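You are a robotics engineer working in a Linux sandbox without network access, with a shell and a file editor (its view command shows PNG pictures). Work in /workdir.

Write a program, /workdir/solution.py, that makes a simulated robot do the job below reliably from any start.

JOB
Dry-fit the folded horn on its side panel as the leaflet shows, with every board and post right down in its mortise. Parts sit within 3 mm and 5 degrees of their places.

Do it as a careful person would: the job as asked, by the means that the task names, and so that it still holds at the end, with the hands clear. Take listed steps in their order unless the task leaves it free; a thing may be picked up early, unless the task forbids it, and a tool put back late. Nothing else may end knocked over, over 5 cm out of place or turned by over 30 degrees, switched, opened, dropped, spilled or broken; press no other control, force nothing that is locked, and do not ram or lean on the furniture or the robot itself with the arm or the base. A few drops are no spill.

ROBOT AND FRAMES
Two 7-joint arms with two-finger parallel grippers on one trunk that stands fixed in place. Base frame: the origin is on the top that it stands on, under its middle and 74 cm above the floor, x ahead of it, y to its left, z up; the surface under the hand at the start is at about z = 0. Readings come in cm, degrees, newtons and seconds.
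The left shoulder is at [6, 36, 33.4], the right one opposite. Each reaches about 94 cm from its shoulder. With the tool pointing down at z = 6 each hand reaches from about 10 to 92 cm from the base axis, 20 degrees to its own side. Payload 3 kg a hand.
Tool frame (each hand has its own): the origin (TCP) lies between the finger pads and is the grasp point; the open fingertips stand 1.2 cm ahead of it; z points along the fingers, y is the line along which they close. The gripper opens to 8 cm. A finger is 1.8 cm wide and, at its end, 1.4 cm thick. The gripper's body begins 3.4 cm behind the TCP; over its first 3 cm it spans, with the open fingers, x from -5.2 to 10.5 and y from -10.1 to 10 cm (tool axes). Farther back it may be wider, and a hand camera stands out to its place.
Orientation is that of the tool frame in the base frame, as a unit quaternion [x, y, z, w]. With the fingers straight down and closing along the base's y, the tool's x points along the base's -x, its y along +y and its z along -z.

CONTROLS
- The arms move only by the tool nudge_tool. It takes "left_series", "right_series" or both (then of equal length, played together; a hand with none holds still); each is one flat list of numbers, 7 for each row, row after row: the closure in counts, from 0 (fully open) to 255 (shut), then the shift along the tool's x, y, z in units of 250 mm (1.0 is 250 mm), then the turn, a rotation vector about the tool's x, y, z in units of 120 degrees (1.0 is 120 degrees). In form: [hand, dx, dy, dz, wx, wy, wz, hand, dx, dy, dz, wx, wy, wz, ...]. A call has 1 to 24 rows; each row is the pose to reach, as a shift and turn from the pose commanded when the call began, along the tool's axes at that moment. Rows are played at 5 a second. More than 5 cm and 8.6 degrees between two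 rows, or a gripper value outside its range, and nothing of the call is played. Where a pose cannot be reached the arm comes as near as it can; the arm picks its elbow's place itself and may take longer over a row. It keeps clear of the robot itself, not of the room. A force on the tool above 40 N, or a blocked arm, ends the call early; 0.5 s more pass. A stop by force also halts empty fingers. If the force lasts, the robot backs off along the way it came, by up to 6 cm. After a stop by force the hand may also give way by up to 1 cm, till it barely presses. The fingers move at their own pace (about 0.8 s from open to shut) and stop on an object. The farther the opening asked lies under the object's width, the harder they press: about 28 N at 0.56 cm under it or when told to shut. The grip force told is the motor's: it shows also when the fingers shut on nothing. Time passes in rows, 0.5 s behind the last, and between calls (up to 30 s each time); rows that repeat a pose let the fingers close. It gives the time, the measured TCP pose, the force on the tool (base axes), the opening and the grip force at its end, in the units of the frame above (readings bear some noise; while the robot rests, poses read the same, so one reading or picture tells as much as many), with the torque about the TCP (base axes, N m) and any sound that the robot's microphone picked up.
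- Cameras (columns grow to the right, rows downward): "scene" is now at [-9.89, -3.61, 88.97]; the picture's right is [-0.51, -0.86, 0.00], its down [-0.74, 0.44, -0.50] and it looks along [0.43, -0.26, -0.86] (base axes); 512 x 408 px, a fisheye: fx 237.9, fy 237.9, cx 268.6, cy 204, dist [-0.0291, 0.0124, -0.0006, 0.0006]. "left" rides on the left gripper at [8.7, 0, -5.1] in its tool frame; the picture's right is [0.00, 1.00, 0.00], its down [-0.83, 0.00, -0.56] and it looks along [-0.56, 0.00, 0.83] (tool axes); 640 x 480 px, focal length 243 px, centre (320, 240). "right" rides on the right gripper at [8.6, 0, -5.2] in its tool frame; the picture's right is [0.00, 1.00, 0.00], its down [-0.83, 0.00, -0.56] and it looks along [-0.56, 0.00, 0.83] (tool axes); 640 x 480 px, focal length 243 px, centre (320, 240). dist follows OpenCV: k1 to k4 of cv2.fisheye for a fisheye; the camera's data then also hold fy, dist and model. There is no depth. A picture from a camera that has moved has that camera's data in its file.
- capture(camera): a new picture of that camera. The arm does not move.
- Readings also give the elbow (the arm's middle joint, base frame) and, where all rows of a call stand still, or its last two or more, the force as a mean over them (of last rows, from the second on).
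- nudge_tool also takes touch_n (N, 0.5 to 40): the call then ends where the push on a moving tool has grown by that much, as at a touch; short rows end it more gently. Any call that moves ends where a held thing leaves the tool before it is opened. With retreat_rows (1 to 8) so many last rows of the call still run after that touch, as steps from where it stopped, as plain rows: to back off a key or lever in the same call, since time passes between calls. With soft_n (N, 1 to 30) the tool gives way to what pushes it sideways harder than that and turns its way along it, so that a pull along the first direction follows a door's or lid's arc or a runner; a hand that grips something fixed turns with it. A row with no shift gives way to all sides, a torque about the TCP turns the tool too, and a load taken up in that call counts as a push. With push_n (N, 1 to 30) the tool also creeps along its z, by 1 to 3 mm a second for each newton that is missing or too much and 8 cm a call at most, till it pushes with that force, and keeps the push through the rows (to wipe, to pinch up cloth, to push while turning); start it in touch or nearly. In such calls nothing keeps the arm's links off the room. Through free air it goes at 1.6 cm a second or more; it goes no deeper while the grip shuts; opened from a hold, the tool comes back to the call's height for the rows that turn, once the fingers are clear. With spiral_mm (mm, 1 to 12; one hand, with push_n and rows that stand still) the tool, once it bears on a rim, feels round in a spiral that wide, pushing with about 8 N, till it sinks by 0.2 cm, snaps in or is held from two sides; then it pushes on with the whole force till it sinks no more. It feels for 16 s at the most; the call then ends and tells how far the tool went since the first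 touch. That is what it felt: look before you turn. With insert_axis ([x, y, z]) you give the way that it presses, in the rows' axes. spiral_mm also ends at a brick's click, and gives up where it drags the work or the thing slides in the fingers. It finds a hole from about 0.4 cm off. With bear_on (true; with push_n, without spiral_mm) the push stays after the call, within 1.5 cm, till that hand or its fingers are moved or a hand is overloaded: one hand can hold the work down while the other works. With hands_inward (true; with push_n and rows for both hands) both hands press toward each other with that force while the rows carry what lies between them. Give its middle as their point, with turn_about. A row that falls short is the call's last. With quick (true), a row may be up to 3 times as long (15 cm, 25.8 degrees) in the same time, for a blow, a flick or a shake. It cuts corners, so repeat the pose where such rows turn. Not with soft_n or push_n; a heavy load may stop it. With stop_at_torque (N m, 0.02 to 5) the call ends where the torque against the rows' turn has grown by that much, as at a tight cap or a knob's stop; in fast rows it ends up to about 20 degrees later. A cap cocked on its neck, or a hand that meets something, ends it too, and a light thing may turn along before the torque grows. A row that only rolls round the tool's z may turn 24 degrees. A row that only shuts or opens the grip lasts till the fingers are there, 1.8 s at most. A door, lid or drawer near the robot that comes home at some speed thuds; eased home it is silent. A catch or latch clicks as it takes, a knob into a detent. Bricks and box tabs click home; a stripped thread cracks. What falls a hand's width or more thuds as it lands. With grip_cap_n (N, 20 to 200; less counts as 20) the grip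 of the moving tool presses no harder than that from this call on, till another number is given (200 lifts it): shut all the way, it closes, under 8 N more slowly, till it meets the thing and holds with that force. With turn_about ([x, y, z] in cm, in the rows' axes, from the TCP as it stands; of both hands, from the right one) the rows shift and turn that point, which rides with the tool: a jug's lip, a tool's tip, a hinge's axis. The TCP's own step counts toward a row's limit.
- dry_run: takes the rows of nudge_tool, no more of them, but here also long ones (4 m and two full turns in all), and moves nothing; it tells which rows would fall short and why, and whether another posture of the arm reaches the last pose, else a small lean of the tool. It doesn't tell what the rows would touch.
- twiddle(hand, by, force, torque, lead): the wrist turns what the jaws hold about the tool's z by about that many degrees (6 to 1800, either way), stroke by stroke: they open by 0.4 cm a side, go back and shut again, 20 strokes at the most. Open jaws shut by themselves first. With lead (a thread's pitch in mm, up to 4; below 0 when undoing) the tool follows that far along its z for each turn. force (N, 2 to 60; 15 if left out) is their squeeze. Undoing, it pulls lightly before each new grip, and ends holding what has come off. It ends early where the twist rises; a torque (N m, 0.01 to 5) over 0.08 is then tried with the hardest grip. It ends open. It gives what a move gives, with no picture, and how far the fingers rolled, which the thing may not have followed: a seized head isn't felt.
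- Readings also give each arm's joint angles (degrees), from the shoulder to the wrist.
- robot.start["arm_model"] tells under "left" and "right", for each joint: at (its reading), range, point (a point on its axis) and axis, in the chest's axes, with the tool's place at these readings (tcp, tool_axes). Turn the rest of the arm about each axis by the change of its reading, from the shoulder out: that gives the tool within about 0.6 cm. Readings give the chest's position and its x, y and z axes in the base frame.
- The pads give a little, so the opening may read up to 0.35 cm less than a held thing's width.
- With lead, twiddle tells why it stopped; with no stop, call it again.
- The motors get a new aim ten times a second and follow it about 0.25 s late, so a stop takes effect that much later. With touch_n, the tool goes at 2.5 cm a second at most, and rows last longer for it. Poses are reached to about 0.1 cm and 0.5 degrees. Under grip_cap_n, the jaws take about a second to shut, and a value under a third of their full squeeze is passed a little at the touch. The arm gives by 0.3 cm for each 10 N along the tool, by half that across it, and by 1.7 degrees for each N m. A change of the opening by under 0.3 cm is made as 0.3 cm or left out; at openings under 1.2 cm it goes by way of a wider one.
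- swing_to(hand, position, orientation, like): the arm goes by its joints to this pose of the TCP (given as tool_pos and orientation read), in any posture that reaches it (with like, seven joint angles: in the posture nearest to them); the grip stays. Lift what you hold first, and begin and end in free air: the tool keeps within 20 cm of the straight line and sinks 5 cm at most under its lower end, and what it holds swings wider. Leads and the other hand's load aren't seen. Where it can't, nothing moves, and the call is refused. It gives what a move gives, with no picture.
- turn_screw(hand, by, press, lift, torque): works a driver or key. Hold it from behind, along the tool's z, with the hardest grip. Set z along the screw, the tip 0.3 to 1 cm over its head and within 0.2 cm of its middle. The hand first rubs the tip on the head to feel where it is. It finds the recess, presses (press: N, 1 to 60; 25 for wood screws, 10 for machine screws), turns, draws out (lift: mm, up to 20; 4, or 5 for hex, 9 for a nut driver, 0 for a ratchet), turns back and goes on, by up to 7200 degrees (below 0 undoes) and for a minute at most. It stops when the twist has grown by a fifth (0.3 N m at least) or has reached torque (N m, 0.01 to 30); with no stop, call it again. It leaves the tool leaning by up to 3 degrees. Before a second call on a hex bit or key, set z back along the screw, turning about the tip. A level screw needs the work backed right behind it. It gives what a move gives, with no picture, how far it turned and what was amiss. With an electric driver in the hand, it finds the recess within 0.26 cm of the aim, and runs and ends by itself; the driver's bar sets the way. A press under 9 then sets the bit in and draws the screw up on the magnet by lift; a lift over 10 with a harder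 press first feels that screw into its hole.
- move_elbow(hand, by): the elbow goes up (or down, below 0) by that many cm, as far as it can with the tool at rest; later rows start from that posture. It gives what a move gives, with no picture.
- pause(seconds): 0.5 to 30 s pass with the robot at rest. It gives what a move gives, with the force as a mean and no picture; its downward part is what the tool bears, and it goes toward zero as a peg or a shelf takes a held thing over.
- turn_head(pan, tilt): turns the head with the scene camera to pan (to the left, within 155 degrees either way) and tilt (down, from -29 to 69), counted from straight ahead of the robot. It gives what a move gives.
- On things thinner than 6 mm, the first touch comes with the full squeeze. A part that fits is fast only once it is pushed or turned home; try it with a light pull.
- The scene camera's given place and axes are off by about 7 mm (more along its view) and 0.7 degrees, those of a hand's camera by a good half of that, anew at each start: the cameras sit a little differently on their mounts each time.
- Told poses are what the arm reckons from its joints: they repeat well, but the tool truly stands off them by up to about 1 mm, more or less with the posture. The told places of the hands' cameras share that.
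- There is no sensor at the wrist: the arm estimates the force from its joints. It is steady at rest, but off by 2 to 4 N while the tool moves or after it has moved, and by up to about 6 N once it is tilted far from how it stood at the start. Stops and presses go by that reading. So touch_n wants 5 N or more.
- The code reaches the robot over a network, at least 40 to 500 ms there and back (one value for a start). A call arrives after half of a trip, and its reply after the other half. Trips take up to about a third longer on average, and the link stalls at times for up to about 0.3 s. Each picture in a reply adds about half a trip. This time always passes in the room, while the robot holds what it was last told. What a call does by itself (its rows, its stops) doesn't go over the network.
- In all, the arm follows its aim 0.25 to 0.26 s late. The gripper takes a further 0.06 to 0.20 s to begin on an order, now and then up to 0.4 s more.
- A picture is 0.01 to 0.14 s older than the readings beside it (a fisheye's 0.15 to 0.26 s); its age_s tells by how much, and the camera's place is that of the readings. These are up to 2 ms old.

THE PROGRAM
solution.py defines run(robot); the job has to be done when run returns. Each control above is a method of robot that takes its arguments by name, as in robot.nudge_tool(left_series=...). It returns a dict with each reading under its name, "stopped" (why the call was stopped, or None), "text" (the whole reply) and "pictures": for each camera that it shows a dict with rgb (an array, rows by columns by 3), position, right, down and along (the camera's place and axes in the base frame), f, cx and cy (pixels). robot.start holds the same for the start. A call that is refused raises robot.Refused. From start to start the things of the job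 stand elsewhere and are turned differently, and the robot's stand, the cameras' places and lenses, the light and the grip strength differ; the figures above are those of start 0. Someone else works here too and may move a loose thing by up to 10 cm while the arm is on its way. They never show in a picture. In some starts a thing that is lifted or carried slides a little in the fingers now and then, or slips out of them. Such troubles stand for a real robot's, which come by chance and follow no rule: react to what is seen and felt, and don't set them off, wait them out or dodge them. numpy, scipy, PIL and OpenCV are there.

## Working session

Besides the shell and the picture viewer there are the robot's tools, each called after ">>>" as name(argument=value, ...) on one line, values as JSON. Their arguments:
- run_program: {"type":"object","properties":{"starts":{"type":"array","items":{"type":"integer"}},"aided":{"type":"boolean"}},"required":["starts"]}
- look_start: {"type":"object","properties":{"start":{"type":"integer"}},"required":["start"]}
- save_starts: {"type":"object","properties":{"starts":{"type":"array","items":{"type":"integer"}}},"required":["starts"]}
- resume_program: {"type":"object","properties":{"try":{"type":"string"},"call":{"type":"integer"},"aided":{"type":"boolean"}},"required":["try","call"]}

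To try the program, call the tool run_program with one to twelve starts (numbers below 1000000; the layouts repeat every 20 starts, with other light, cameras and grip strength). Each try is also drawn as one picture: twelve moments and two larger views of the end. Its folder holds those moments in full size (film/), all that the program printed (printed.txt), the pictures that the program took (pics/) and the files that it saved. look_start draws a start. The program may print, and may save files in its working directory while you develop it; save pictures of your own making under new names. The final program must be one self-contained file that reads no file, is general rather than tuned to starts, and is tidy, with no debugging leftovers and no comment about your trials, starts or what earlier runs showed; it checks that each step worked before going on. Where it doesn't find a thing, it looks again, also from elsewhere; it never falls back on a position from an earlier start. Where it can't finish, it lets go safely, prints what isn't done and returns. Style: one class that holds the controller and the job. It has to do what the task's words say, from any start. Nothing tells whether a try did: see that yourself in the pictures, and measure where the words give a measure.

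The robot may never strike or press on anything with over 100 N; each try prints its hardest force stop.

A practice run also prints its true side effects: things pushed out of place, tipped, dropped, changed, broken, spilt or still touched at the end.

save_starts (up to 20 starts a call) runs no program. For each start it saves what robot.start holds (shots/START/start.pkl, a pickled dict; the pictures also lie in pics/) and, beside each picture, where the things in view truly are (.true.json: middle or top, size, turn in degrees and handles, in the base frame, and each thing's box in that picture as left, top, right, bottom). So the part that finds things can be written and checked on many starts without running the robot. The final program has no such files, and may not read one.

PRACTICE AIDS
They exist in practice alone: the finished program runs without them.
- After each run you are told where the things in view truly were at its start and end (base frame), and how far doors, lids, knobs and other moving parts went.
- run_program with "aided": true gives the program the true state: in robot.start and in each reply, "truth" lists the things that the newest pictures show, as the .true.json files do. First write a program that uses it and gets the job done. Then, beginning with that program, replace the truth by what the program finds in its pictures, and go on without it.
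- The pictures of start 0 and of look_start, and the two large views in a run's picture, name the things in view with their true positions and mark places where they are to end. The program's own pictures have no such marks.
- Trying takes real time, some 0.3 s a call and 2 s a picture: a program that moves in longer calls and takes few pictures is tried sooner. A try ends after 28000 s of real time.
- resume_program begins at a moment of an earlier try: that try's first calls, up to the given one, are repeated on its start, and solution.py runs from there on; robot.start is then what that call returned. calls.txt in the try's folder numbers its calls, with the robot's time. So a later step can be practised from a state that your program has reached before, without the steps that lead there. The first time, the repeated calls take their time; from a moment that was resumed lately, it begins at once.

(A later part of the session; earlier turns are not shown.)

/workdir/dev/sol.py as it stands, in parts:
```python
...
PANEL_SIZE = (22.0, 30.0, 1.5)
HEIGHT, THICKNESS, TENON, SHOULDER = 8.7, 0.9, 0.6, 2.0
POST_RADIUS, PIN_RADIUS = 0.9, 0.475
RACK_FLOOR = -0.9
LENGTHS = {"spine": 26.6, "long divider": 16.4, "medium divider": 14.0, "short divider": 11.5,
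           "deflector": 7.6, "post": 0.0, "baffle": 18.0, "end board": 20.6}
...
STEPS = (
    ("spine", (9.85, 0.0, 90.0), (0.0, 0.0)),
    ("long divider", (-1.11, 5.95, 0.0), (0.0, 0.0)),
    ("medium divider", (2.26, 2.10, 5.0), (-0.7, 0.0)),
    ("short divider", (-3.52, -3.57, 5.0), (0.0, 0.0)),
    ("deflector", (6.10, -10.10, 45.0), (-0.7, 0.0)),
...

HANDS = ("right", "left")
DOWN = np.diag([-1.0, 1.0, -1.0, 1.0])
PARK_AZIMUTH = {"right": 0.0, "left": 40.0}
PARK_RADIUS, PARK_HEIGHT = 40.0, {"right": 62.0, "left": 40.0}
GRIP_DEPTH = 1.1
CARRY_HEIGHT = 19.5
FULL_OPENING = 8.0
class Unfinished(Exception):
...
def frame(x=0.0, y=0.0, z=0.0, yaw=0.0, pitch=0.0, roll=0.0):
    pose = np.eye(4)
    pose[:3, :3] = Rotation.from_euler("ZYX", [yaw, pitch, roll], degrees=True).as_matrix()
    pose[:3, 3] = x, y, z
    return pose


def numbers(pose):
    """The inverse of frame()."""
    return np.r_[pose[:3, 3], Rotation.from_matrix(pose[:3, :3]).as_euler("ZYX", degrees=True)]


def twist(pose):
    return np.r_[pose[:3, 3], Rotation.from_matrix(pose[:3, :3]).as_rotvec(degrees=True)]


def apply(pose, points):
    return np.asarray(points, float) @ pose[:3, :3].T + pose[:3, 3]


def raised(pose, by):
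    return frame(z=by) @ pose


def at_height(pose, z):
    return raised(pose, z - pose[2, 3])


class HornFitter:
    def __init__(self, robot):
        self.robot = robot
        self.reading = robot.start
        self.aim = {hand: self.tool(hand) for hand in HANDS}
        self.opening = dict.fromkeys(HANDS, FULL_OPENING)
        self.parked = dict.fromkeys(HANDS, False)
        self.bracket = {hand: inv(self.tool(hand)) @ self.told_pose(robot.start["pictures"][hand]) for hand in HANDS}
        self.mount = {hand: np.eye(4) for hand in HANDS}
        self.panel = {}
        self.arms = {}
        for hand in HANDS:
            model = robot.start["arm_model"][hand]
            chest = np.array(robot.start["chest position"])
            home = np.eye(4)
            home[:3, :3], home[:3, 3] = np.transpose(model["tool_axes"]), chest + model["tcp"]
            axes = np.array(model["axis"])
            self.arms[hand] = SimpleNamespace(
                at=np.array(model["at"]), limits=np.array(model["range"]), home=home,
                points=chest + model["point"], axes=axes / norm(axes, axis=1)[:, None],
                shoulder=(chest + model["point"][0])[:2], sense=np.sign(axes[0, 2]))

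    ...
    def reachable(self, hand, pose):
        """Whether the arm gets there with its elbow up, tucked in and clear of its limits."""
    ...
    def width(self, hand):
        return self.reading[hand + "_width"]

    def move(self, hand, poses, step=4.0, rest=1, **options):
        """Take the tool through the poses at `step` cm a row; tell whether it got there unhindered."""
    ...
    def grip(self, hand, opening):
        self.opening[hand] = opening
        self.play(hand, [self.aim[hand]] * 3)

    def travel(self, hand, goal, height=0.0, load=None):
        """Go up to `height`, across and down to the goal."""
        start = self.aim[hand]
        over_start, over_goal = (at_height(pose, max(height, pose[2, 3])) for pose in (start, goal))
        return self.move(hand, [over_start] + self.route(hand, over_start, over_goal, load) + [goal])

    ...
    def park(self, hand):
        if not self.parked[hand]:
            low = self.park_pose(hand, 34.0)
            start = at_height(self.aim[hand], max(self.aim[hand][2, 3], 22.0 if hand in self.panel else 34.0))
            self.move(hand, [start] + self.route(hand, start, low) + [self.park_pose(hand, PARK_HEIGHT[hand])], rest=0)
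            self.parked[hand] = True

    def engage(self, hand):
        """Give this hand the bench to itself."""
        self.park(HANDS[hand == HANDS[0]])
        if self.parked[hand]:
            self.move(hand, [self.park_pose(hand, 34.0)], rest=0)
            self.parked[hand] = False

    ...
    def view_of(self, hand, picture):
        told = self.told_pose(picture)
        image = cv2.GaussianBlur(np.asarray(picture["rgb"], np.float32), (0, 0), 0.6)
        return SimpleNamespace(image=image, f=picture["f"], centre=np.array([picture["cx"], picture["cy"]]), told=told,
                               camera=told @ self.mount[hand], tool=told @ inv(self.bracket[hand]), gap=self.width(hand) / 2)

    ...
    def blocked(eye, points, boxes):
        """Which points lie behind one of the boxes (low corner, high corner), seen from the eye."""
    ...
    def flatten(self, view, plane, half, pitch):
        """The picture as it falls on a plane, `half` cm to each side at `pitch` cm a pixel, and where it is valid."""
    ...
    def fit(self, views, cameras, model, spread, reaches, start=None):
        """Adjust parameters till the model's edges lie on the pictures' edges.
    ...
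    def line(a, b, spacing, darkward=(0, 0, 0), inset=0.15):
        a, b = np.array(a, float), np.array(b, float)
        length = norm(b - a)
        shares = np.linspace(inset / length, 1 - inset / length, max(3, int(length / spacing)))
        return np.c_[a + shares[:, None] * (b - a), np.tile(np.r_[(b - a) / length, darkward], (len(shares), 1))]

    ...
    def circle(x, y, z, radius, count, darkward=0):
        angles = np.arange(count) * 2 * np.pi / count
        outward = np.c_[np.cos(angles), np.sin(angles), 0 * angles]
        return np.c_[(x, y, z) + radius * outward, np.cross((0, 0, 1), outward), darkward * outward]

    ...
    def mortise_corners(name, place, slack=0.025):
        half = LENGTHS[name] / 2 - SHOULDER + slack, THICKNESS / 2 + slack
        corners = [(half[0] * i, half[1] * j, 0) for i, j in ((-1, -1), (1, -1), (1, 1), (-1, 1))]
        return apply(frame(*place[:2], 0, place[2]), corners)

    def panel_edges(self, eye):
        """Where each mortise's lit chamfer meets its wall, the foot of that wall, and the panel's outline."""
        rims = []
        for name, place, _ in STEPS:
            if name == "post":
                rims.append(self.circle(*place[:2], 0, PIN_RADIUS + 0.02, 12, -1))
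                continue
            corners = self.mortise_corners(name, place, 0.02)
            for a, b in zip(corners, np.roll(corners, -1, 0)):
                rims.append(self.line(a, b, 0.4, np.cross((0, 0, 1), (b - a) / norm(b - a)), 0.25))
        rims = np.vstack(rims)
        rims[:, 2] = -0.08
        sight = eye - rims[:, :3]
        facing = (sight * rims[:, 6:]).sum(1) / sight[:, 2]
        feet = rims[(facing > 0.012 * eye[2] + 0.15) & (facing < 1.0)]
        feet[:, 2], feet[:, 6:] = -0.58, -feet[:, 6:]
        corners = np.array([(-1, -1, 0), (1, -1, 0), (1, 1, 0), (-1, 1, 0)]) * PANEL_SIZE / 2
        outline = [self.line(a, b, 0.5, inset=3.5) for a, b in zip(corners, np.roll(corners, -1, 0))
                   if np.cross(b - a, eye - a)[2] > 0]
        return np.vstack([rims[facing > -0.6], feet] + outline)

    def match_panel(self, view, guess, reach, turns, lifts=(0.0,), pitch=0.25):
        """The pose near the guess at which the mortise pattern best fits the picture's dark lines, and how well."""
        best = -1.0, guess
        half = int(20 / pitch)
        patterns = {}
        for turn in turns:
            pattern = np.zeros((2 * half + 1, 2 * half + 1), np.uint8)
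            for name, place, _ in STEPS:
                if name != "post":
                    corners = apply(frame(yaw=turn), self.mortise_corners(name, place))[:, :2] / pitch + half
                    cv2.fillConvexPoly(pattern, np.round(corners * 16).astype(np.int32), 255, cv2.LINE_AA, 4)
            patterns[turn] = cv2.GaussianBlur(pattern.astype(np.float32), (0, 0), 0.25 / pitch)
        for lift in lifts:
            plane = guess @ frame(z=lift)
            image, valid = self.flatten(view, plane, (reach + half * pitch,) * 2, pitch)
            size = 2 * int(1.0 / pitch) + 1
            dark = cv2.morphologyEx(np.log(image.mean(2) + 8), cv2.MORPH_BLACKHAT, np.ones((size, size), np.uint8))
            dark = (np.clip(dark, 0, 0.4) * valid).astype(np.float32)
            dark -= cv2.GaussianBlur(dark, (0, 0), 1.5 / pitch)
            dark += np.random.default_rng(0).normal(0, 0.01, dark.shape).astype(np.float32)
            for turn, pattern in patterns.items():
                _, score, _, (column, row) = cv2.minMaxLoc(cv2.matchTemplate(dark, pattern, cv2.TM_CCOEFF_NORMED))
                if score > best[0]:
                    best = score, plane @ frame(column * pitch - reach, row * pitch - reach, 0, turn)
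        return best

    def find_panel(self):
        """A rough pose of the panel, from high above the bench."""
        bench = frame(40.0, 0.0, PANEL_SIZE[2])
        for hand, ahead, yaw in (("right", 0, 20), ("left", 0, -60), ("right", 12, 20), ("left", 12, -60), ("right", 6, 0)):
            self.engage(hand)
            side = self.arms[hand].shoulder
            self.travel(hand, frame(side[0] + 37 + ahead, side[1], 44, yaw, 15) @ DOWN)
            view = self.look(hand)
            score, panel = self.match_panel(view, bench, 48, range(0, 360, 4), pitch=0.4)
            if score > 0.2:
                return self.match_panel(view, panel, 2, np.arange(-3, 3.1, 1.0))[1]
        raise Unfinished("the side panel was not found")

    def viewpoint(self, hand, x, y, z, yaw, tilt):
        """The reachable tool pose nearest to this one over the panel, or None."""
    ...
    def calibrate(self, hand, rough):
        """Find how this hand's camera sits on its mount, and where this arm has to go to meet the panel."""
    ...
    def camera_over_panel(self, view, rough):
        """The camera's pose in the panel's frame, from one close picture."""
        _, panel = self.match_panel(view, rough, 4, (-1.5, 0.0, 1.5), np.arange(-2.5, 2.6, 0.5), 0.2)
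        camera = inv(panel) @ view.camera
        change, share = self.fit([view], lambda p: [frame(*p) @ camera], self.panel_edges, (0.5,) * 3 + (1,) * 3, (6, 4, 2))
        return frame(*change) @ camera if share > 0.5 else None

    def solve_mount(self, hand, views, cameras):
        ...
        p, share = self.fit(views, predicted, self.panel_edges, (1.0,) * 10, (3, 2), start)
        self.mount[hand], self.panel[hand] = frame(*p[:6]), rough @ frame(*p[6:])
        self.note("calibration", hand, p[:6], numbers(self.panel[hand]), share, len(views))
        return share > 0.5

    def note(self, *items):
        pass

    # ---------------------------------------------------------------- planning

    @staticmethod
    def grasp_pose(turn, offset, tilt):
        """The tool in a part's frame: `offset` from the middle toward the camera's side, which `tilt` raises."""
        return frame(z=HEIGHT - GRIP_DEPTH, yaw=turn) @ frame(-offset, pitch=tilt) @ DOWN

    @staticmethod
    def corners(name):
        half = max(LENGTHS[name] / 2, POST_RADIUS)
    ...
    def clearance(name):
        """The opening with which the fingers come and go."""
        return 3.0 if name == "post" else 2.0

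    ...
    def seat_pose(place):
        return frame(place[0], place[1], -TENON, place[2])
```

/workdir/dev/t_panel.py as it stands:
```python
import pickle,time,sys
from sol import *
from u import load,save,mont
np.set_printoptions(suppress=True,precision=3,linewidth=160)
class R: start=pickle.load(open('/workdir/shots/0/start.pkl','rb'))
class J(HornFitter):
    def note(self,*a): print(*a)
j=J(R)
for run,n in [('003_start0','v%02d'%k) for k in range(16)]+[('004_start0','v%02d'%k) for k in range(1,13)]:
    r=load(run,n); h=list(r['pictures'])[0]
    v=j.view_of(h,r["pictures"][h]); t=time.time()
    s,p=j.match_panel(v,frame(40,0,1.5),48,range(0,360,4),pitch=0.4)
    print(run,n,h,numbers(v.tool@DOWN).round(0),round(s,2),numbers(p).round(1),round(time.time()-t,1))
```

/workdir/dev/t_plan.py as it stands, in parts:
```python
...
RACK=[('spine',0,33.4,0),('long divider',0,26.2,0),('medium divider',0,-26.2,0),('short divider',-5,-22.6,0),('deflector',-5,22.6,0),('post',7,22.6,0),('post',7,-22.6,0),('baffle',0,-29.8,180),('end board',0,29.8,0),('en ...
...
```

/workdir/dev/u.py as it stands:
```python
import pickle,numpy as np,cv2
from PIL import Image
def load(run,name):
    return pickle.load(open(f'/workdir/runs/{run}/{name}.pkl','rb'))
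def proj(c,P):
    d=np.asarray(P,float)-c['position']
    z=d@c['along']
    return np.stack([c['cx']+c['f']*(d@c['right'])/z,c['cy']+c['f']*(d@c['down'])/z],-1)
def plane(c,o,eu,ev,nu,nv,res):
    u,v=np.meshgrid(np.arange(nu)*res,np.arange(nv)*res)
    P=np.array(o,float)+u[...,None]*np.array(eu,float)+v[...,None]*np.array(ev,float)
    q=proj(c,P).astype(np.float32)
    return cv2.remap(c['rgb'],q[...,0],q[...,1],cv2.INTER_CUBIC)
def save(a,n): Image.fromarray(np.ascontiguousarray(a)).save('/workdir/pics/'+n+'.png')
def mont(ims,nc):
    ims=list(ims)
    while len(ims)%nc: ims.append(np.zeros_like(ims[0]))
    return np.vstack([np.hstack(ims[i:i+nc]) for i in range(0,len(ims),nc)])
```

View /workdir/pics/m1.png

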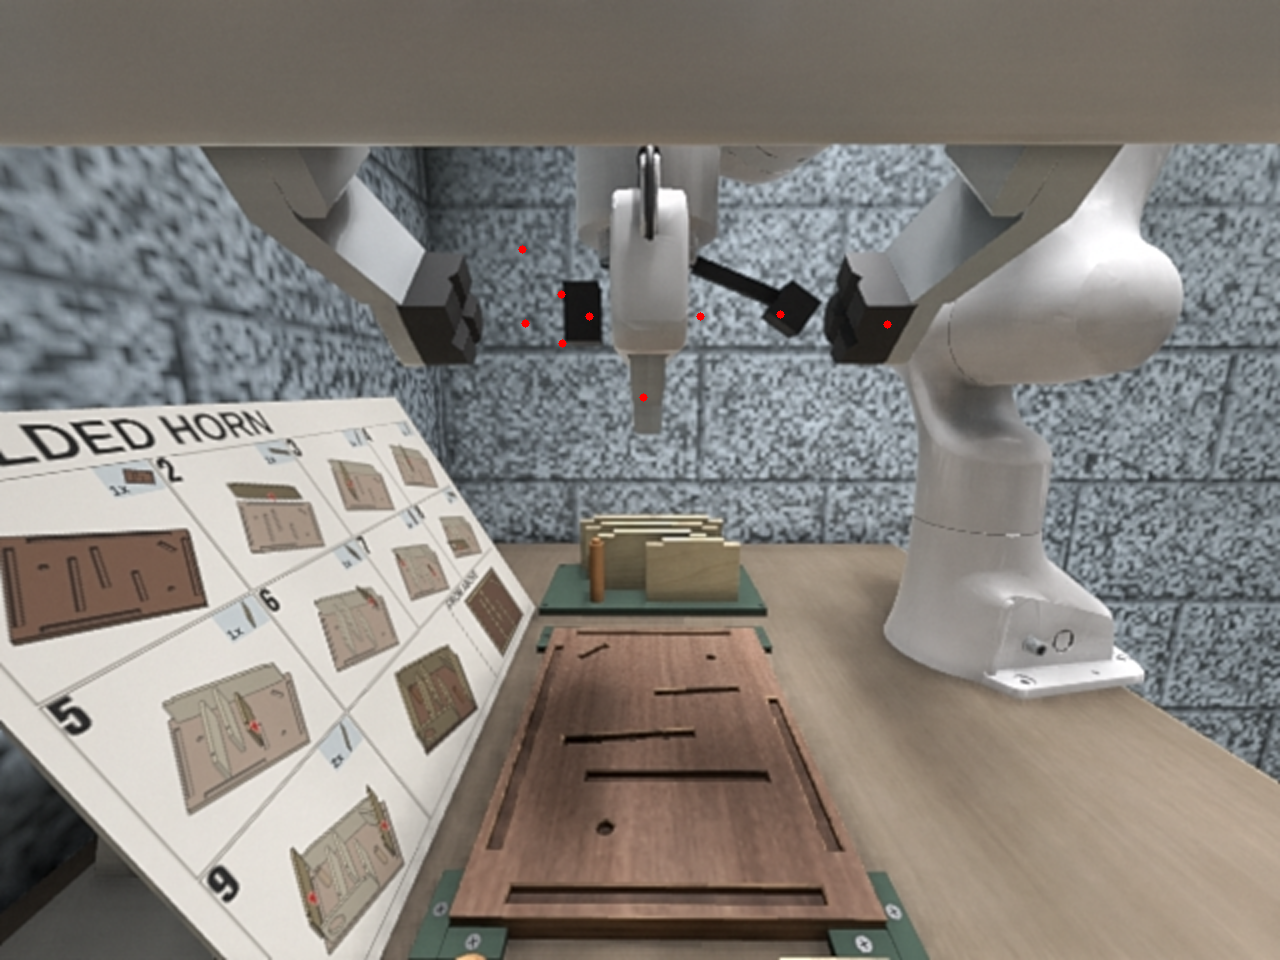

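```bash
cd /workdir/dev; python3 - <<'E'
s=open('sol.py').read()

# ---- panel search with colour
old=s[s.index("    def match_panel("):s.index("    def find_panel(")]
new='''    def match_panel(self, view, guess, reach, turns, lifts=(0.0,), pitch=0.25):
        """The pose near the guess at which the panel best fits the picture's red patch and dark lines, and how well."""
        half = int(20 / pitch)

        def drawing(outlines, turn):
            canvas = np.zeros((2 * half + 1, 2 * half + 1), np.uint8)
            for corners in outlines:
                pixels = apply(frame(yaw=turn), corners)[:, :2] / pitch + half
                cv2.fillConvexPoly(canvas, np.round(pixels * 16).astype(np.int32), 255, cv2.LINE_AA, 4)
            return cv2.GaussianBlur(canvas.astype(np.float32), (0, 0), 0.25 / pitch)

        mortises = [self.mortise_corners(name, place) for name, place, _ in STEPS if name != "post"]
        patterns = {turn: (drawing(mortises, turn), drawing([SQUARE * PANEL_SIZE / 2], turn)) for turn in turns}
        best = -1.0, guess
        for lift in lifts:
            plane = guess @ frame(z=lift)
            image, valid = self.flatten(view, plane, (reach + half * pitch,) * 2, pitch)
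            image = np.log(image + 8)
            size = 2 * int(1.0 / pitch) + 1
            dark = cv2.morphologyEx(image.mean(2), cv2.MORPH_BLACKHAT, np.ones((size, size), np.uint8))
            dark = np.clip(dark, 0, 0.4) * valid
            dark -= cv2.GaussianBlur(dark, (0, 0), 1.5 / pitch)
            red = image[..., 0] - image[..., 1]
            red = np.clip(red - np.median(red[valid]), -0.03, 0.2) * valid
            grain = np.random.default_rng(0).normal(0, 0.01, dark.shape)
            for turn, pair in patterns.items():
                scores = sum(cv2.matchTemplate(np.float32(cue + grain), pattern, cv2.TM_CCOEFF_NORMED)
                             for cue, pattern in zip((dark, red), pair))
                _, score, _, (column, row) = cv2.minMaxLoc(scores)
                if score > best[0]:
                    best = score, plane @ frame(column * pitch - reach, row * pitch - reach, 0, turn)
        return best

'''
s=s.replace(old,new)
s=s.replace('''        corners = np.array([(-1, -1, 0), (1, -1, 0), (1, 1, 0), (-1, 1, 0)]) * PANEL_SIZE / 2
''','''        corners = SQUARE * PANEL_SIZE / 2
''')
s=s.replace('''        half = LENGTHS[name] / 2 - SHOULDER + slack, THICKNESS / 2 + slack
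        corners = [(half[0] * i, half[1] * j, 0) for i, j in ((-1, -1), (1, -1), (1, 1), (-1, 1))]
        return apply(frame(*place[:2], 0, place[2]), corners)
''','''        half = LENGTHS[name] / 2 - SHOULDER + slack, THICKNESS / 2 + slack, 0
        return apply(frame(*place[:2], 0, place[2]), SQUARE * half)
''')
s=s.replace('''HANDS = ("right", "left")
''','''HANDS = ("right", "left")
SQUARE = np.array([(-1, -1, 0), (1, -1, 0), (1, 1, 0), (-1, 1, 0)])
''')
s=s.replace('''        return frame(z=HEIGHT - GRIP_DEPTH, yaw=turn) @ frame(-offset, pitch=tilt) @ DOWN
''','''        headroom = apply(frame(pitch=tilt) @ DOWN, (-5.2, 0, -3.4))[2]
        return frame(z=HEIGHT - min(GRIP_DEPTH, headroom - 0.25), yaw=turn) @ frame(-offset, pitch=tilt) @ DOWN
''')
s=s.replace('''        self.panel = {}
''','''        self.panel = {}
        self.parts, self.free_slots, self.step = [], [], 0
''')
s=s.replace("if score > 0.2:","if score > 0.8:")
open('sol.py','w').write(s)
E
python3 t_panel.py
```

```text
003_start0 v00 right [ 45. -22.  25.   0.   0.  -0.] 1.08 [ 38.4 -22.    1.5   0.    0.    0. ] 0.3
003_start0 v01 right [ 49. -12.  23.   0. -10.   0.] 0.61 [ 49.6 -22.8   1.5  -8.    0.    0. ] 0.3
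003_start0 v02 right [ 49. -23.  23.   0. -10.   0.] 0.64 [ 50.4 -22.4   1.5 176.    0.    0. ] 0.3
003_start0 v03 right [ 49. -33.  23.   0. -10.   0.] 0.65 [ 50.4 -22.    1.5 180.    0.    0. ] 0.3
003_start0 v04 right [ 49. -33.  16.   0. -10.   0.] 0.63 [  51.2  -27.6    1.5 -172.     0.     0. ] 0.3
003_start0 v05 right [ 49. -22.  16.   0. -10.   0.] 0.63 [ 51.2 -28.4   1.5   0.    0.    0. ] 0.3
003_start0 v06 right [ 49. -12.  16.   0. -10.   0.] 0.59 [ 51.2 -19.6   1.5   4.    0.    0. ] 0.3
003_start0 v07 right [ 42. -22.  18.  -0.  25.   0.] 1.24 [ 38.8 -21.6   1.5   0.    0.    0. ] 0.3
003_start0 v08 right [ 42. -22.  10.  -0.  25.   0.] 0.8 [ 38.8 -21.6   1.5   4.    0.    0. ] 0.3
003_start0 v09 right [ 42. -46.  18.  -0.  25.   0.] 0.99 [ 38.4 -21.2   1.5   0.    0.    0. ] 0.3
003_start0 v10 right [42. -5. 18. -0. 25. -0.] 1.21 [ 38.8 -22.4   1.5   0.    0.    0. ] 0.3
003_start0 v11 right [ 48. -29.  21.   0.   0.  -0.] 0.88 [ 38.4 -21.6   1.5   0.    0.    0. ] 0.3
003_start0 v12 right [ 43. -16.  19.  60.   0.  -0.] 0.86 [ 38.4 -22.4   1.5   0.    0.    0. ] 0.3
003_start0 v13 right [ 39. -11.  15.  90.   0.  -0.] 0.8 [ 38.8 -22.8   1.5   0.    0.    0. ] 0.3
003_start0 v14 right [ 48. -29.  21.  -0.   0.  -0.] 0.91 [ 38.4 -21.6   1.5   0.    0.    0. ] 0.3
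003_start0 v15 right [ 39. -44.  15. -90.   0.  -0.] 0.36 [ 37.2 -42.4   1.5  92.    0.    0. ] 0.3
004_start0 v01 right [ 43. -18.   3.   0.  30.   0.] 0.3 [ 37.6   7.2   1.5 180.    0.    0. ] 0.3
004_start0 v02 right [ 48. -18.   3.   0.  30.   0.] 0.35 [ 39.2 -21.2   1.5   4.    0.    0. ] 0.3
004_start0 v03 right [ 38. -18.   3.   0.  30.   0.] 0.37 [ 38.4 -21.2   1.5   0.    0.    0. ] 0.3
004_start0 v04 right [ 41. -29.   3.   0.  30.   0.] 0.38 [  38.   -22.4    1.5 -176.     0.     0. ] 0.3
004_start0 v05 right [ 49. -29.   5.  -0.  30.   0.] 0.54 [ 38.8 -21.2   1.5   0.    0.    0. ] 0.3
004_start0 v06 right [ 44. -19.  12.  30.  20.  -0.] 1.08 [ 38.4 -22.    1.5   0.    0.    0. ] 0.3
004_start0 v07 right [ 44. -26.  12. -40.  20.   0.] 1.06 [ 38.8 -21.2   1.5   0.    0.    0. ] 0.3
004_start0 v08 right [ 39. -28.  16. -90.  20.   0.] 1.13 [ 39.2 -21.6   1.5   0.    0.    0. ] 0.3
004_start0 v09 right [ 39. -16.  16.  90.  20.  -0.] 1.11 [ 39.2 -22.4   1.5   0.    0.    0. ] 0.3
004_start0 v10 right [ 43. -22.  22.   0.  20.  -0.] 1.28 [ 38.4 -22.    1.5   0.    0.    0. ] 0.3
004_start0 v11 right [43.  2. 20. -0. 25. -0.] 1.15 [ 38.8 -22.4   1.5   0.    0.    0. ] 0.3
004_start0 v12 right [41.  6. 17.  0.  0.  0.] 0.69 [ 39.2 -13.2   1.5  -4.    0.    0. ] 0.3
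```

```bash
cd /workdir/dev; python3 - <<'E'
s=open('sol.py').read()
parts='''    # ---------------------------------------------------------------- the parts

    @staticmethod
    def solids(name, margin):
        """Boxes that fill a part, grown by the margin."""
        if name == "post":
            body, tenon = np.full(2, POST_RADIUS * 0.72), np.full(2, PIN_RADIUS * 0.72)
        else:
            body = np.array([LENGTHS[name], THICKNESS]) / 2
            tenon = body - (SHOULDER, 0)
        return [(np.r_[-half, low] - margin, np.r_[half, HEIGHT - low] + margin) for half, low in ((body, TENON), (tenon, 0))]

    def part_edges(self, name, eye, others=()):
        """A part's edges that show from the eye; others holds (name, pose in this part's frame) of what may hide them."""
        shoulder = HEIGHT - TENON
        if name == "post":
            bearing = np.arctan2(eye[1], eye[0]) + np.array([-1, 1]) * np.arccos(min(1, POST_RADIUS / norm(eye[:2])))
            flanks = POST_RADIUS * np.c_[np.cos(bearing), np.sin(bearing)]
            foot = self.circle(0, 0, TENON, POST_RADIUS, 48)
            edges = [self.circle(0, 0, HEIGHT - 0.03, PIN_RADIUS, 24), self.circle(0, 0, shoulder - 0.02, POST_RADIUS, 48),
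                     foot[foot[:, :2] @ eye[:2] > POST_RADIUS ** 2]]
            if norm(eye[:2]) > 2 * POST_RADIUS:
                edges += [self.line((*flank, TENON), (*flank, shoulder), 0.2) for flank in flanks]
        else:
            end, side, edges = LENGTHS[name] / 2, THICKNESS / 2, []
            step = end - SHOULDER
            for y in (-side, side):
                edges.append(self.line((-step, y, HEIGHT - 0.04), (step, y, HEIGHT - 0.04), 0.25))
            for way in (-1, 1):
                edges += [self.line((way * step, y, shoulder - 0.04), (way * end, y, shoulder - 0.04), 0.25) for y in (-side, side)]
                edges += [self.line((way * x, -side, z), (way * x, side, z), 0.06) for x, z in ((step, HEIGHT - 0.02), (end, shoulder - 0.02))]
                edges += [self.line((way * end, y, TENON), (way * end, y, shoulder), 0.4) for y in (-side, side)
                          if (way * eye[0] > end) != (eye[1] / y > 1)]
        edges = np.vstack(edges)
        hidden = self.blocked(eye, edges[:, :3], self.solids(name, -0.06))
        for other, pose in others:
            hidden |= self.blocked(apply(inv(pose), eye), apply(inv(pose), edges[:, :3]), self.solids(other, 0.1))
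        return edges[~hidden]

    def locate(self, part, views, hand, spread=(0.3, 0.3, 0.05, 1.0), reaches=(5, 3, 2)):
        """A standing part's pose by its edges in these views, and the share of them that was found."""
        others = [(other.name, inv(part.pose) @ other.pose) for other in self.parts
                  if other is not part and norm(other.pose[:2, 3] - part.pose[:2, 3]) < 18]

        def cameras(p):
            return [inv(self.panel[hand] @ part.pose @ frame(*p)) @ view.camera for view in views]

        change, share = self.fit(views, cameras, lambda eye: self.part_edges(part.name, eye, others), spread, reaches)
        return part.pose @ frame(*change), share

    def inspect(self, part, hand, grasp):
        """Look at a standing part from over its grasp, with both its ends in the picture."""
        tool = self.panel[hand] @ part.pose @ grasp
        pose = at_height(tool, CARRY_HEIGHT)
        for tilt in (25, 20, 15, 10):
            tilted = at_height(self.panel[hand] @ part.pose @ self.grasp_pose(numbers(grasp @ DOWN)[3], 0, tilt), CARRY_HEIGHT)
            if self.reachable(hand, tilted):
                pose = tilted
                break
        self.travel(hand, pose)
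        return self.locate(part, [self.look(hand)], hand)

    def hold(self, part, hand, expected):
        """How a carried part sits in the tool's frame, and the share of its edges that was found."""
        view = self.look(hand)
        pinch = frame(*inv(expected)[:3, 3])

        def slid(p):
            return expected @ pinch @ frame(*p) @ inv(pinch)

        change, share = self.fit([view], lambda p: [inv(view.tool @ slid(p)) @ view.camera],
                                 lambda eye: self.part_edges(part.name, eye), (0.3, 0.05, 0.3, 0.3, 2.0), (8, 5, 3, 2))
        self.note("hold", change, share)
        return view, slid(change), share

'''
s=s.replace("    # ---------------------------------------------------------------- planning\n",parts+"    # ---------------------------------------------------------------- planning\n")
s+='''
    # ---------------------------------------------------------------- handling

    def pick(self, part, plan):
        """Take a part out of its slot; returns its pose in the tool's frame."""
        hand = plan.hand
        self.engage(hand)
        self.opening[hand] = self.clearance(part.name)
        pose, share = self.inspect(part, hand, plan.grasp)
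        self.note("inspect", part.name, plan.hand, plan.how, numbers(inv(part.pose) @ pose), share)
        if share < 0.4:
            raise Unfinished(f"the {part.name} is not where it stood")
        part.pose = at_height(pose, part.pose[2, 3])
        tool = self.panel[hand] @ part.pose @ plan.grasp
        self.move(hand, [raised(tool, 6.0), raised(tool, 3.0)])
        if not self.move(hand, [tool], step=1.0, touch_n=10):
            raise Unfinished(f"the fingers met something beside the {part.name}")
        self.grip(hand, 0.0)
        self.note("grip", self.width(hand), twist(inv(tool) @ self.tool(hand)))
        view, _, _ = self.hold(part, hand, inv(plan.grasp))
        seen = inv(view.tool) @ self.panel[hand] @ part.pose
        held = inv(plan.grasp) @ frame(numbers(plan.grasp @ seen)[0])
        self.move(hand, [raised(tool, 1.5)], step=0.5, rest=0)
        self.move(hand, [at_height(tool, CARRY_HEIGHT)], step=2.5, rest=0)
        return held

    def place(self, part, plan, held, side):
        hand = plan.hand
        seat = self.panel[hand] @ plan.seat
        aside = frame(*self.panel[hand][:3, :2] @ side)
        tool = seat @ inv(held)
        self.travel(hand, at_height(aside @ tool, CARRY_HEIGHT), load=apply(held, self.corners(part.name)))
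        self.note("over", self.width(hand))
        self.hold(part, hand, held)
        self.move(hand, [raised(aside @ tool, 1.5), raised(tool, 1.0)], step=2.0, rest=2, touch_n=12)
        self.hold(part, hand, held)
        for shift in (0.0, 0.12, -0.12, 0.24, -0.24):
            tool = seat @ frame(shift) @ inv(held)
            self.move(hand, [raised(tool, 1.0)])
            self.move(hand, [raised(tool, 0.7), raised(tool, -0.05)], step=0.15, rest=2)
            lag = numbers(inv(seat) @ self.tool(hand) @ held)
            self.note("insert", shift, lag, self.reading[hand + "_wrist_force"], self.reading[hand + "_moment"])
            if lag[2] < 0.15:
                break
            self.hold(part, hand, held)
            self.move(hand, [raised(tool, 1.0)], step=0.3)
            _, held, _ = self.hold(part, hand, held)
        self.move(hand, [raised(tool, -0.25)], step=0.15, rest=2)
        self.note("press", numbers(inv(seat) @ self.tool(hand) @ held), self.reading[hand + "_wrist_force"])
        self.hold(part, hand, held)
        self.move(hand, [tool])
        self.grip(hand, self.clearance(part.name))
        self.move(hand, [raised(tool, 3.0)], step=1.0, rest=0)
        part.pose = plan.seat
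        pose, share = self.inspect(part, hand, plan.grasp)
        self.note("after", numbers(inv(part.pose) @ pose), share)

    def run(self):
        rough = self.find_panel()
        for hand in HANDS[::-1] if self.parked[HANDS[0]] else HANDS:
            self.calibrate(hand, rough)
            self.survey(hand)
        for self.step, (name, place, side) in enumerate(STEPS):
            part, plans = self.itinerary(name, self.seat_pose(place))
            for plan in plans:
                slot = SimpleNamespace(name=name, pose=part.pose)
                self.place(part, plan, self.pick(part, plan), side if plan is plans[-1] else (0.0, 0.0))
                self.free_slots.append(slot)
            part.seated = True
        for hand in HANDS:
            self.park(hand)
'''
open('sol.py','w').write(s)
E
cat > wrap_aided.py <<'E'


import pickle, time
np.set_printoptions(suppress=True, precision=3, linewidth=200)
TRUE = {"spine board": "spine", "deflector board": "deflector", "baffle board": "baffle", "beech brace post": "post"}


class Practice(HornFitter):
    def __init__(self, robot):
        self.log, self.count, self.truth = [], 0, {}
        super().__init__(robot)

    def note(self, *items):
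        print(f"[{self.reading['t']:.0f}s #{self.count}]", *[round(float(i), 3) if isinstance(i, (float, np.floating)) else i for i in items])

    def play(self, hand, rows, **options):
        done = super().play(hand, rows, **options)
        if not done:
            self.note("STOP", hand, self.reading["stopped"], [l for l in self.reading["text"].split("\n") if not l.startswith(("left_", "right_", "chest", "head"))])
        if self.reading.get("sound"):
            self.note("SOUND", self.reading["sound"])
        return done

    def look(self, hand):
        reply = self.robot.capture(camera=hand)
        picture = reply["pictures"][hand]
        self.last_truth = reply.get("truth", [])
        self.count += 1
        self.log.append(dict(hand=hand, picture={k: v for k, v in picture.items() if k != "rgb"}, width=self.width(hand), truth=self.last_truth,
                             mount=self.mount[hand], panel=self.panel.get(hand), step=self.step, by=__import__("sys")._getframe(1).f_code.co_name,
                             parts=[(p.name, p.pose, p.seated) for p in self.parts], aim=self.aim[hand], tool=self.tool(hand)))
        return self.view_of(hand, picture)

    def survey(self, hand):
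        side = np.sign(self.arms[hand].shoulder[1] - self.panel[hand][1, 3])
        for x, y, z, yaw, tilt in ((2, 28, 25, 0, 25), (4, 21, 22, 0, 25), (0, 34, 22, 0, 15)):
            pose = self.viewpoint(hand, x, side * y, z, yaw, tilt)
            self.note("survey", hand, None if pose is None else numbers(inv(self.panel[hand]) @ pose @ DOWN))
            if pose is not None and self.travel(hand, pose):
                self.look(hand)
                for t in self.last_truth:
                    self.truth[(t["name"], round(t["centre"][1]))] = t
        if len(self.panel) == 2:
            panel = [t for t in self.truth.values() if t["name"] == "mortised side panel"][0]["centre"]
            for t in self.truth.values():
                name = TRUE.get(t["name"], t["name"])
                if name in LENGTHS:
                    self.parts.append(SimpleNamespace(name=name, seated=False, pose=frame(t["centre"][0] - panel[0], t["centre"][1] - panel[1], RACK_FLOOR, 180 * (name == "baffle"))))
            self.note("parts", len(self.parts))

    def itinerary(self, name, target):
        part, plans = super().itinerary(name, target)
        if name == "baffle":
            hand = plans[0].hand
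            self.engage(hand)
            self.opening[hand] = FULL_OPENING
            x, y = part.pose[:2, 3]
            for yaw in (-90, -60, -30):
                pose = self.viewpoint(hand, x, y + 5, 17, yaw, 0)
                if pose is not None and self.travel(hand, pose):
                    self.look(hand)
                    break
        return part, plans


def run(robot):
    job = Practice(robot)
    try:
        job.run()
    except Exception:
        import traceback
        print(traceback.format_exc())
    finally:
        pickle.dump(dict(log=job.log, start={k: v for k, v in robot.start.items() if k != "pictures"}, bracket=job.bracket, mount=job.mount, panel=job.panel), open("log.pkl", "wb"))
E
cat sol.py wrap_aided.py > ../solution.py; cat >> t_panel.py <<'E'
E
cat > t_cal.py <<'E'
import pickle,time,sys
from sol import *
from u import load,save,mont
np.set_printoptions(suppress=True,precision=3,linewidth=160)
class R: start=pickle.load(open('/workdir/shots/0/start.pkl','rb'))
class J(HornFitter):
    def note(self,*a): print(*a)
j=J(R); h='right'; rough=frame(38.4,-22,1.5); j.panel[h]=rough
views=[];cams=[]
for run,n in [('003_start0','v%02d'%k) for k in (0,7,12)]+[('004_start0','v%02d'%k) for k in (6,7,8,9,10)]:
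    v=j.view_of(h,load(run,n)['pictures'][h]); t=time.time()
    c=j.camera_over_panel(v,rough)
    print(n,None if c is None else numbers(v.camera@inv(c)),time.time()-t)
    if c is not None: views.append(v); cams.append(c)
t=time.time();j.solve_mount(h,views,cams);print(time.time()-t)
from t_plan import RACK
j.parts=[SimpleNamespace(name=n,pose=frame(x,y,RACK_FLOOR,a),seated=False) for n,x,y,a in RACK]
for run,n in [('003_start0','v09'),('003_start0','v10'),('004_start0','v11'),('004_start0','v12')]:
    v=j.view_of(h,load(run,n)['pictures'][h])
    for p in j.parts:
        if abs(v.camera[1,3]-(p.pose[1,3]-22))<18:
            t=time.time();pose,share=j.locate(p,[v],h); print(n,p.name,numbers(inv(p.pose)@pose),round(share,2),round(time.time()-t,2))
j.reading=dict(j.reading); j.reading['right_width']=0.87
for n in ('grip','up','over','hover','in'):
    j.look=lambda h: j.view_of(h,load('004_start0',n)['pictures'][h])
    j.hold(j.parts[1],h,inv(j.grasp_pose(0,0,0)))
E
python3 t_cal.py
```

```text
v00 [ 38.07  -21.832   2.15    0.097   0.058  -0.388] 0.47800588607788086
v07 [ 38.467 -21.76    2.492   0.211   0.021  -0.224] 0.5050537586212158
v12 [ 38.447 -22.753   2.147   0.123  -0.128  -0.213] 0.49176692962646484
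v06 [ 38.372 -22.131   2.455   0.251  -0.16   -0.105] 0.49624204635620117
v07 [ 38.673 -21.395   2.449   0.207   0.103  -0.14 ] 0.4941389560699463
v08 [ 39.253 -21.317   2.455   0.196   0.142   0.028] 0.5061206817626953
v09 [ 38.872 -22.662   2.444   0.216  -0.208   0.018] 0.5011172294616699
v10 [ 38.372 -21.84    2.463   0.246  -0.015  -0.121] 0.5067164897918701
calibration right [-0.284  0.384  1.158  0.345  0.147 -0.042] [ 39.063 -21.982   1.421  -0.08    0.      0.   ] 0.8838576421989196 8
0.23719573020935059
v09 medium divider [ 0.03 -0.01  0.08  0.02  0.    0.  ] 0.89 0.01
v09 short divider [0.02 0.   0.06 0.02 0.   0.  ] 0.79 0.02
v09 post [-0.   -0.01  0.07  0.    0.    0.  ] 0.76 0.01
v09 baffle [-0.03  0.01  0.06 -0.04  0.    0.  ] 0.91 0.01
v09 end board [ 0.04 -0.02  0.02 -0.01  0.    0.  ] 0.94 0.01
v10 spine [ 0.06 -0.07  0.17  0.09  0.    0.  ] 0.91 0.02
v10 long divider [0.01 0.01 0.09 0.08 0.   0.  ] 0.92 0.01
v10 deflector [-0.    0.01  0.07 -0.07  0.    0.  ] 0.91 0.01
v10 post [-0.03 -0.01  0.12  0.    0.    0.  ] 0.8 0.01
v10 end board [ 0.03 -0.04  0.14  0.06  0.    0.  ] 0.95 0.01
v11 spine [-0.05  0.02  0.05 -0.    0.    0.  ] 0.87 0.02
v11 long divider [-0.04  0.01  0.08 -0.01  0.    0.  ] 0.91 0.01
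v11 deflector [-0.06  0.01  0.06  0.19  0.    0.  ] 0.81 0.01
v11 post [-0.05 -0.    0.07  0.    0.    0.  ] 0.83 0.01
v11 end board [-0.03  0.02  0.07  0.04  0.    0.  ] 0.93 0.02
v12 spine [-0.04 -0.02  0.06 -0.1   0.    0.  ] 0.85 0.02
v12 long divider [-0.02 -0.01  0.05 -0.05  0.    0.  ] 0.84 0.02
v12 deflector [-0.   -0.02  0.01 -0.24  0.    0.  ] 0.85 0.01
v12 post [ 0.04 -0.04 -0.05 -0.    0.    0.  ] 0.81 0.01
v12 end board [ 0.   -0.    0.04 -0.04  0.    0.  ] 0.92 0.01
hold [ 0.1  -0.01 -0.1  -0.08  0.09] 0.8502994011976048
hold [ 0.1  -0.01 -0.1  -0.09  0.09] 0.8023952095808383
hold [ 0.1  -0.01 -0.11 -0.12  0.07] 0.8083832335329342
hold [-0.08 -0.01 -0.09 -0.13 -0.22] 0.7904191616766467
hold [ 0.1  -0.01 -0.1  -0.1   0.12] 0.874251497005988
```

>>> run_program(starts=[0,2], aided=true)

```text
start 0: the program ran to its end; ended at 439 s after 297 calls; force stops 0; side effects: none; picture: runs/007_start0/film.png
truly, at the start (base frame, cm): spine board middle [39.0, 11.4, 5.0], turned 0.0 degrees; long divider middle [39.0, 4.2, 5.0], turned 0.0 degrees; medium divider middle [39.0, -48.2, 5.0], turned 0.0 degrees; short divider middle [34.0, -44.6, 5.0], turned 0.0 degrees; deflector board middle [34.0, 0.6, 5.0], turned 0.0 degrees; baffle board middle [39.0, -51.8, 5.0], turned 0.0 degrees; end board middle [39.0, 7.8, 5.0], turned 0.0 degrees; end board middle [39.0, -55.4, 5.0], turned 0.0 degrees; beech brace post middle [46.0, 0.6, 5.0], turned 90.0 degrees; beech brace post middle [46.0, -44.6, 5.0], turned 90.0 degrees; leaflet middle [62.9, -22.7, 13.3], turned -89.0 degrees; ceramic resistor middle [47.5, 26.0, 1.5], turned -90.0 degrees; mortised side panel middle [39.0, -22.0, 0.8], turned -90.0 degrees; ceramic resistor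 middle [41.8, 26.0, 1.5], turned -90.0 degrees; terminal plug middle [36.1, 26.0, 1.7], turned -90.0 degrees; red capacitor middle [47.6, 34.0, 2.5], turned -90.0 degrees
truly, at the end (base frame, cm): spine board middle [48.9, -22.1, 5.3], turned -90.0 degrees; long divider middle [38.0, -16.1, 5.3], turned 0.0 degrees; medium divider middle [41.3, -19.9, 5.3], turned 5.0 degrees; short divider middle [35.5, -25.6, 5.3], turned 5.0 degrees; deflector board middle [45.1, -32.1, 5.3], turned 45.0 degrees; baffle board middle [29.2, -17.6, 5.3], turned -90.0 degrees; end board middle [39.0, -8.2, 5.3], turned 0.0 degrees; end board middle [39.0, -35.9, 5.3], turned 0.0 degrees; beech brace post middle [33.5, -31.0, 5.3], turned 60.0 degrees; beech brace post middle [42.5, -12.1, 5.3], turned 120.0 degrees; crossover board middle [39.0, 57.0, 2.7], turned -90.0 degrees; leaflet middle [63.8, 57.0, 13.3], turned -90.0 degrees; large copper coil middle [47.0, 79.0, 1.3], turned 90.0 degrees
.189 -0.227] 0.863
[321s #68] over 0.9
[321s #69] hold [-0.028 -0.03  -0.005 -0.081 -1.217] 0.925
[326s #70] hold [-0.053 -0.019  0.099 -0.205 -0.211] 0.869
[330s #70] insert 0.0 [-0.032  0.003 -0.1   -0.146  0.114 -0.115] [-1.0, 0.1, -1.0] [0.11, -0.02, 0.15]
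[331s #70] press [-0.057 -0.007 -0.13  -0.146  0.229 -0.115] [-0.4, -0.1, 1.7]
[331s #71] hold [-0.054 -0.018  0.098 -0.217 -0.198] 0.9
[336s #72] after [ 0.039 -0.018 -0.058  0.071  0.     0.   ] 0.961
[346s #73] inspect baffle left (180, 0, np.float64(-0.5), 0) [ 0.025  0.018 -0.005  0.154  0.     0.   ] 0.971
[351s #73] grip 0.87 [ 0.024  0.017 -0.026 -0.229 -0.     0.044]
[351s #74] hold [-0.09  -0.102 -0.083 -0.066 -0.49 ] 0.962
[357s #74] over 0.87
[357s #75] hold [-0.029 -0.099 -0.176 -0.059 -1.862] 0.796
[363s #76] hold [ 0.064 -0.096 -0.078  0.024 -0.412] 0.835
[366s #76] insert 0.0 [-0.087  0.064  0.136 -0.005 -0.081  0.243] [-2.2, -2.1, 4.9] [0.09, 0.23, -0.1]
[368s #76] press [-0.087  0.064  0.136 -0.005 -0.081  0.243] [-3.0, 0.0, 9.5]
[368s #77] hold [-0.072 -0.096 -0.121  0.013 -0.447] 0.782
[373s #78] after [ 0.053 -0.093  0.071  0.216  0.     0.   ] 0.828
[377s #79] inspect end board left (0, 0, np.float64(0.0), 0) [-0.04   0.008  0.093 -0.003  0.     0.   ] 0.906
[382s #79] grip 0.87 [-0.02   0.043  0.024  0.115  0.115  0.002]
[382s #80] hold [0.033 0.08  0.031 0.013 0.778] 0.939
[386s #80] over 0.87
[386s #81] hold [ 0.089  0.067 -0.043  0.175 -0.355] 0.871
[392s #82] hold [ 0.088  0.067  0.008  0.127 -0.454] 0.852
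[395s #82] insert 0.0 [-0.025 -0.059 -0.024  0.11   0.     0.   ] [-1.4, -1.6, 0.8] [0.1, 0.03, -0.11]
[397s #82] press [-0.015 -0.064 -0.044  0.11  -0.     0.115] [-2.1, 0.7, 5.7]
[397s #83] hold [ 0.101  0.069  0.033  0.131 -0.799] 0.861
[402s #84] after [ 0.018 -0.021  0.035 -0.001  0.     0.   ] 0.954
[411s #85] inspect end board right (0, 0, np.float64(0.0), 0) [ 0.107 -0.006  0.082  0.054  0.     0.   ] 0.933
[416s #85] grip 0.87 [ 0.055 -0.063  0.04   0.115  0.114 -0.029]
[416s #86] hold [ 0.46   0.024  0.075 -0.134  0.259] 0.776
[420s #86] over 0.87
[420s #87] hold [ 0.443  0.021  0.05  -0.175  0.296] 0.782
[426s #88] hold [ 0.471  0.021  0.062 -0.168  0.249] 0.698
[429s #88] insert 0.0 [ 0.022 -0.044 -0.01  -0.031 -0.    -0.115] [1.9, 0.1, 1.7] [0.01, 0.15, 0.18]
[431s #88] press [ 0.032 -0.034 -0.01   0.083 -0.    -0.115] [0.8, 1.4, 7.8]
[431s #89] hold [-0.134  0.031  0.024 -0.091  0.695] 0.826
[436s #90] after [ 0.02  -0.01   0.094 -0.007  0.     0.   ] 0.955

start 2: the program ran to its end; ended at 184 s after 113 calls; force stops 0; side effects: none; picture: runs/007_start2/film.png
truly, at the start (base frame, cm): spine board middle [29.0, 16.4, 5.0], turned 0.0 degrees; long divider middle [29.0, 9.2, 5.0], turned 0.0 degrees; medium divider middle [29.0, -43.2, 5.0], turned 0.0 degrees; short divider middle [24.0, -39.6, 5.0], turned 0.0 degrees; deflector board middle [24.0, 5.6, 5.0], turned 0.0 degrees; baffle board middle [29.0, -46.8, 5.0], turned 0.0 degrees; end board middle [29.0, 12.8, 5.0], turned 0.0 degrees; end board middle [29.0, -50.4, 5.0], turned 0.0 degrees; beech brace post middle [36.0, 5.6, 5.0], turned 90.0 degrees; beech brace post middle [36.0, -39.6, 5.0], turned 90.0 degrees; leaflet middle [54.3, -14.0, 13.3], turned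 -90.0 degrees; ceramic resistor middle [37.5, 31.0, 1.5], turned -90.0 degrees; ceramic resistor middle [31.8, 31.0, 1.5], turned -90.0 degrees; red capacitor middle [37.6, 39.0, 2.5], turned -90.0 degrees; yellow capacitor middle [31.9, 39.0, 2.2], turned -90.0 degrees; mortised side panel middle [29.0, -17.0, 0.8], turned -90.0 degrees
truly, at the end (base frame, cm): spine board middle [38.9, -17.0, 5.3], turned 90.0 degrees; long divider middle [27.9, -11.0, 5.3], turned 0.0 degrees; medium divider middle [31.2, -14.9, 5.3], turned 5.0 degrees; short divider middle [24.0, -39.6, 5.0], turned 0.0 degrees; deflector board middle [24.0, 5.6, 5.0], turned 0.0 degrees; baffle board middle [29.0, -46.8, 5.0], turned 0.0 degrees; end board middle [29.0, 12.8, 5.0], turned 0.0 degrees; end board middle [29.0, -50.4, 5.0], turned 0.0 degrees; beech brace post middle [36.0, 5.6, 5.0], turned 90.0 degrees; beech brace post middle [36.0, -39.6, 5.0], turned 90.0 degrees; mortised side panel middle [29.0, -17.0, 0.8], turned -90.0 degrees; leaflet middle [54.3, -14.0, 13.3], turned -90.0 degrees
.191] 0.776
[97s #23] after [-0.005 -0.041  0.032  0.037  0.     0.   ] 0.923
[107s #24] inspect long divider left (0, 0, np.float64(0.0), 0) [0.009 0.015 0.084 0.066 0.    0.   ] 0.853
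[112s #24] grip 0.88 [-0.006  0.003 -0.035  0.115 -0.114 -0.067]
[112s #25] hold [0.014 0.086 0.051 0.075 0.229] 0.756
[117s #25] over 0.88
[117s #26] hold [0.048 0.082 0.021 0.201 0.073] 0.808
[122s #27] hold [ 0.027  0.089  0.102  0.246 -0.306] 0.753
[126s #27] insert 0.0 [ 0.017 -0.015 -0.005 -0.211 -0.114  0.115] [-3.5, -0.4, 0.3] [-0.1, -0.34, 0.0]
[127s #27] press [ 0.017 -0.035 -0.005 -0.211 -0.114  0.115] [-3.9, 0.9, 4.2]
[127s #28] hold [0.014 0.083 0.05  0.232 0.187] 0.684
[132s #29] after [-0.024  0.042  0.056  0.041  0.     0.   ] 0.921
[142s #30] inspect medium divider right (0, 0, np.float64(0.0), 20) [ 0.054 -0.023  0.1    0.117  0.     0.   ] 0.971
[147s #30] grip 0.88 [ 0.027 -0.03   0.004 -0.002  0.036  0.004]
[147s #31] hold [ 0.014  0.03   0.079 -0.122  0.797] 0.941
[152s #31] over 0.88
[152s #32] hold [ 0.014  0.03   0.058 -0.068  0.92 ] 0.847
[157s #33] hold [-0.024  0.013 -0.268 -0.31   3.549] 0.89
[160s #33] insert 0.0 [-0.    -0.012  0.015 -0.007 -0.059  0.043] [1.3, 2.5, 1.4] [-0.23, 0.0, 0.2]
[162s #33] press [ 0.001 -0.002  0.015 -0.007 -0.059  0.043] [-0.7, 1.7, 8.7]
[162s #34] hold [-0.014  0.012 -0.194 -0.278  2.958] 0.866
[167s #35] after [0.019 0.02  0.004 0.149 0.    0.   ] 0.959
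[179s #36] inspect short divider left (0, 0, np.float64(0.0), 0) [-0.047  0.018  0.072  0.09   0.     0.   ] 0.867
[181s #36] STOP left None ['t: 181.1', 'left hand out of reach, approached as far as the arm can: row 3 (row 3: the arm would meet the other arm; short by 0.9 cm and 3.0 degrees)', "left joints allow a turn about the tool's z of: [300.0, 0.0]"]
[184s #36] STOP left None ['t: 184.1', "left hand out of reach, approached as far as the arm can: row 6 (row 6: the arm would meet the robot's body; short by 0.3 cm and 0.0 degrees)", "left joints allow a turn about the tool's z of: [70.0, -10.0]"]
Traceback (most recent call last):
  File "solution.py", line 800, in run
    job.run()
    ~~~~~~~^^
  File "solution.py", line 727, in run
    self.place(part, plan, self.pick(part, plan), side if plan is plans[-1] else (0.0, 0.0))
                           ~~~~~~~~~^^^^^^^^^^^^
  File "solution.py", line 677, in pick
    raise Unfinished(f"the fingers met something beside the {part.name}")
<run_path>.Unfinished: the fingers met something beside the short divider
```

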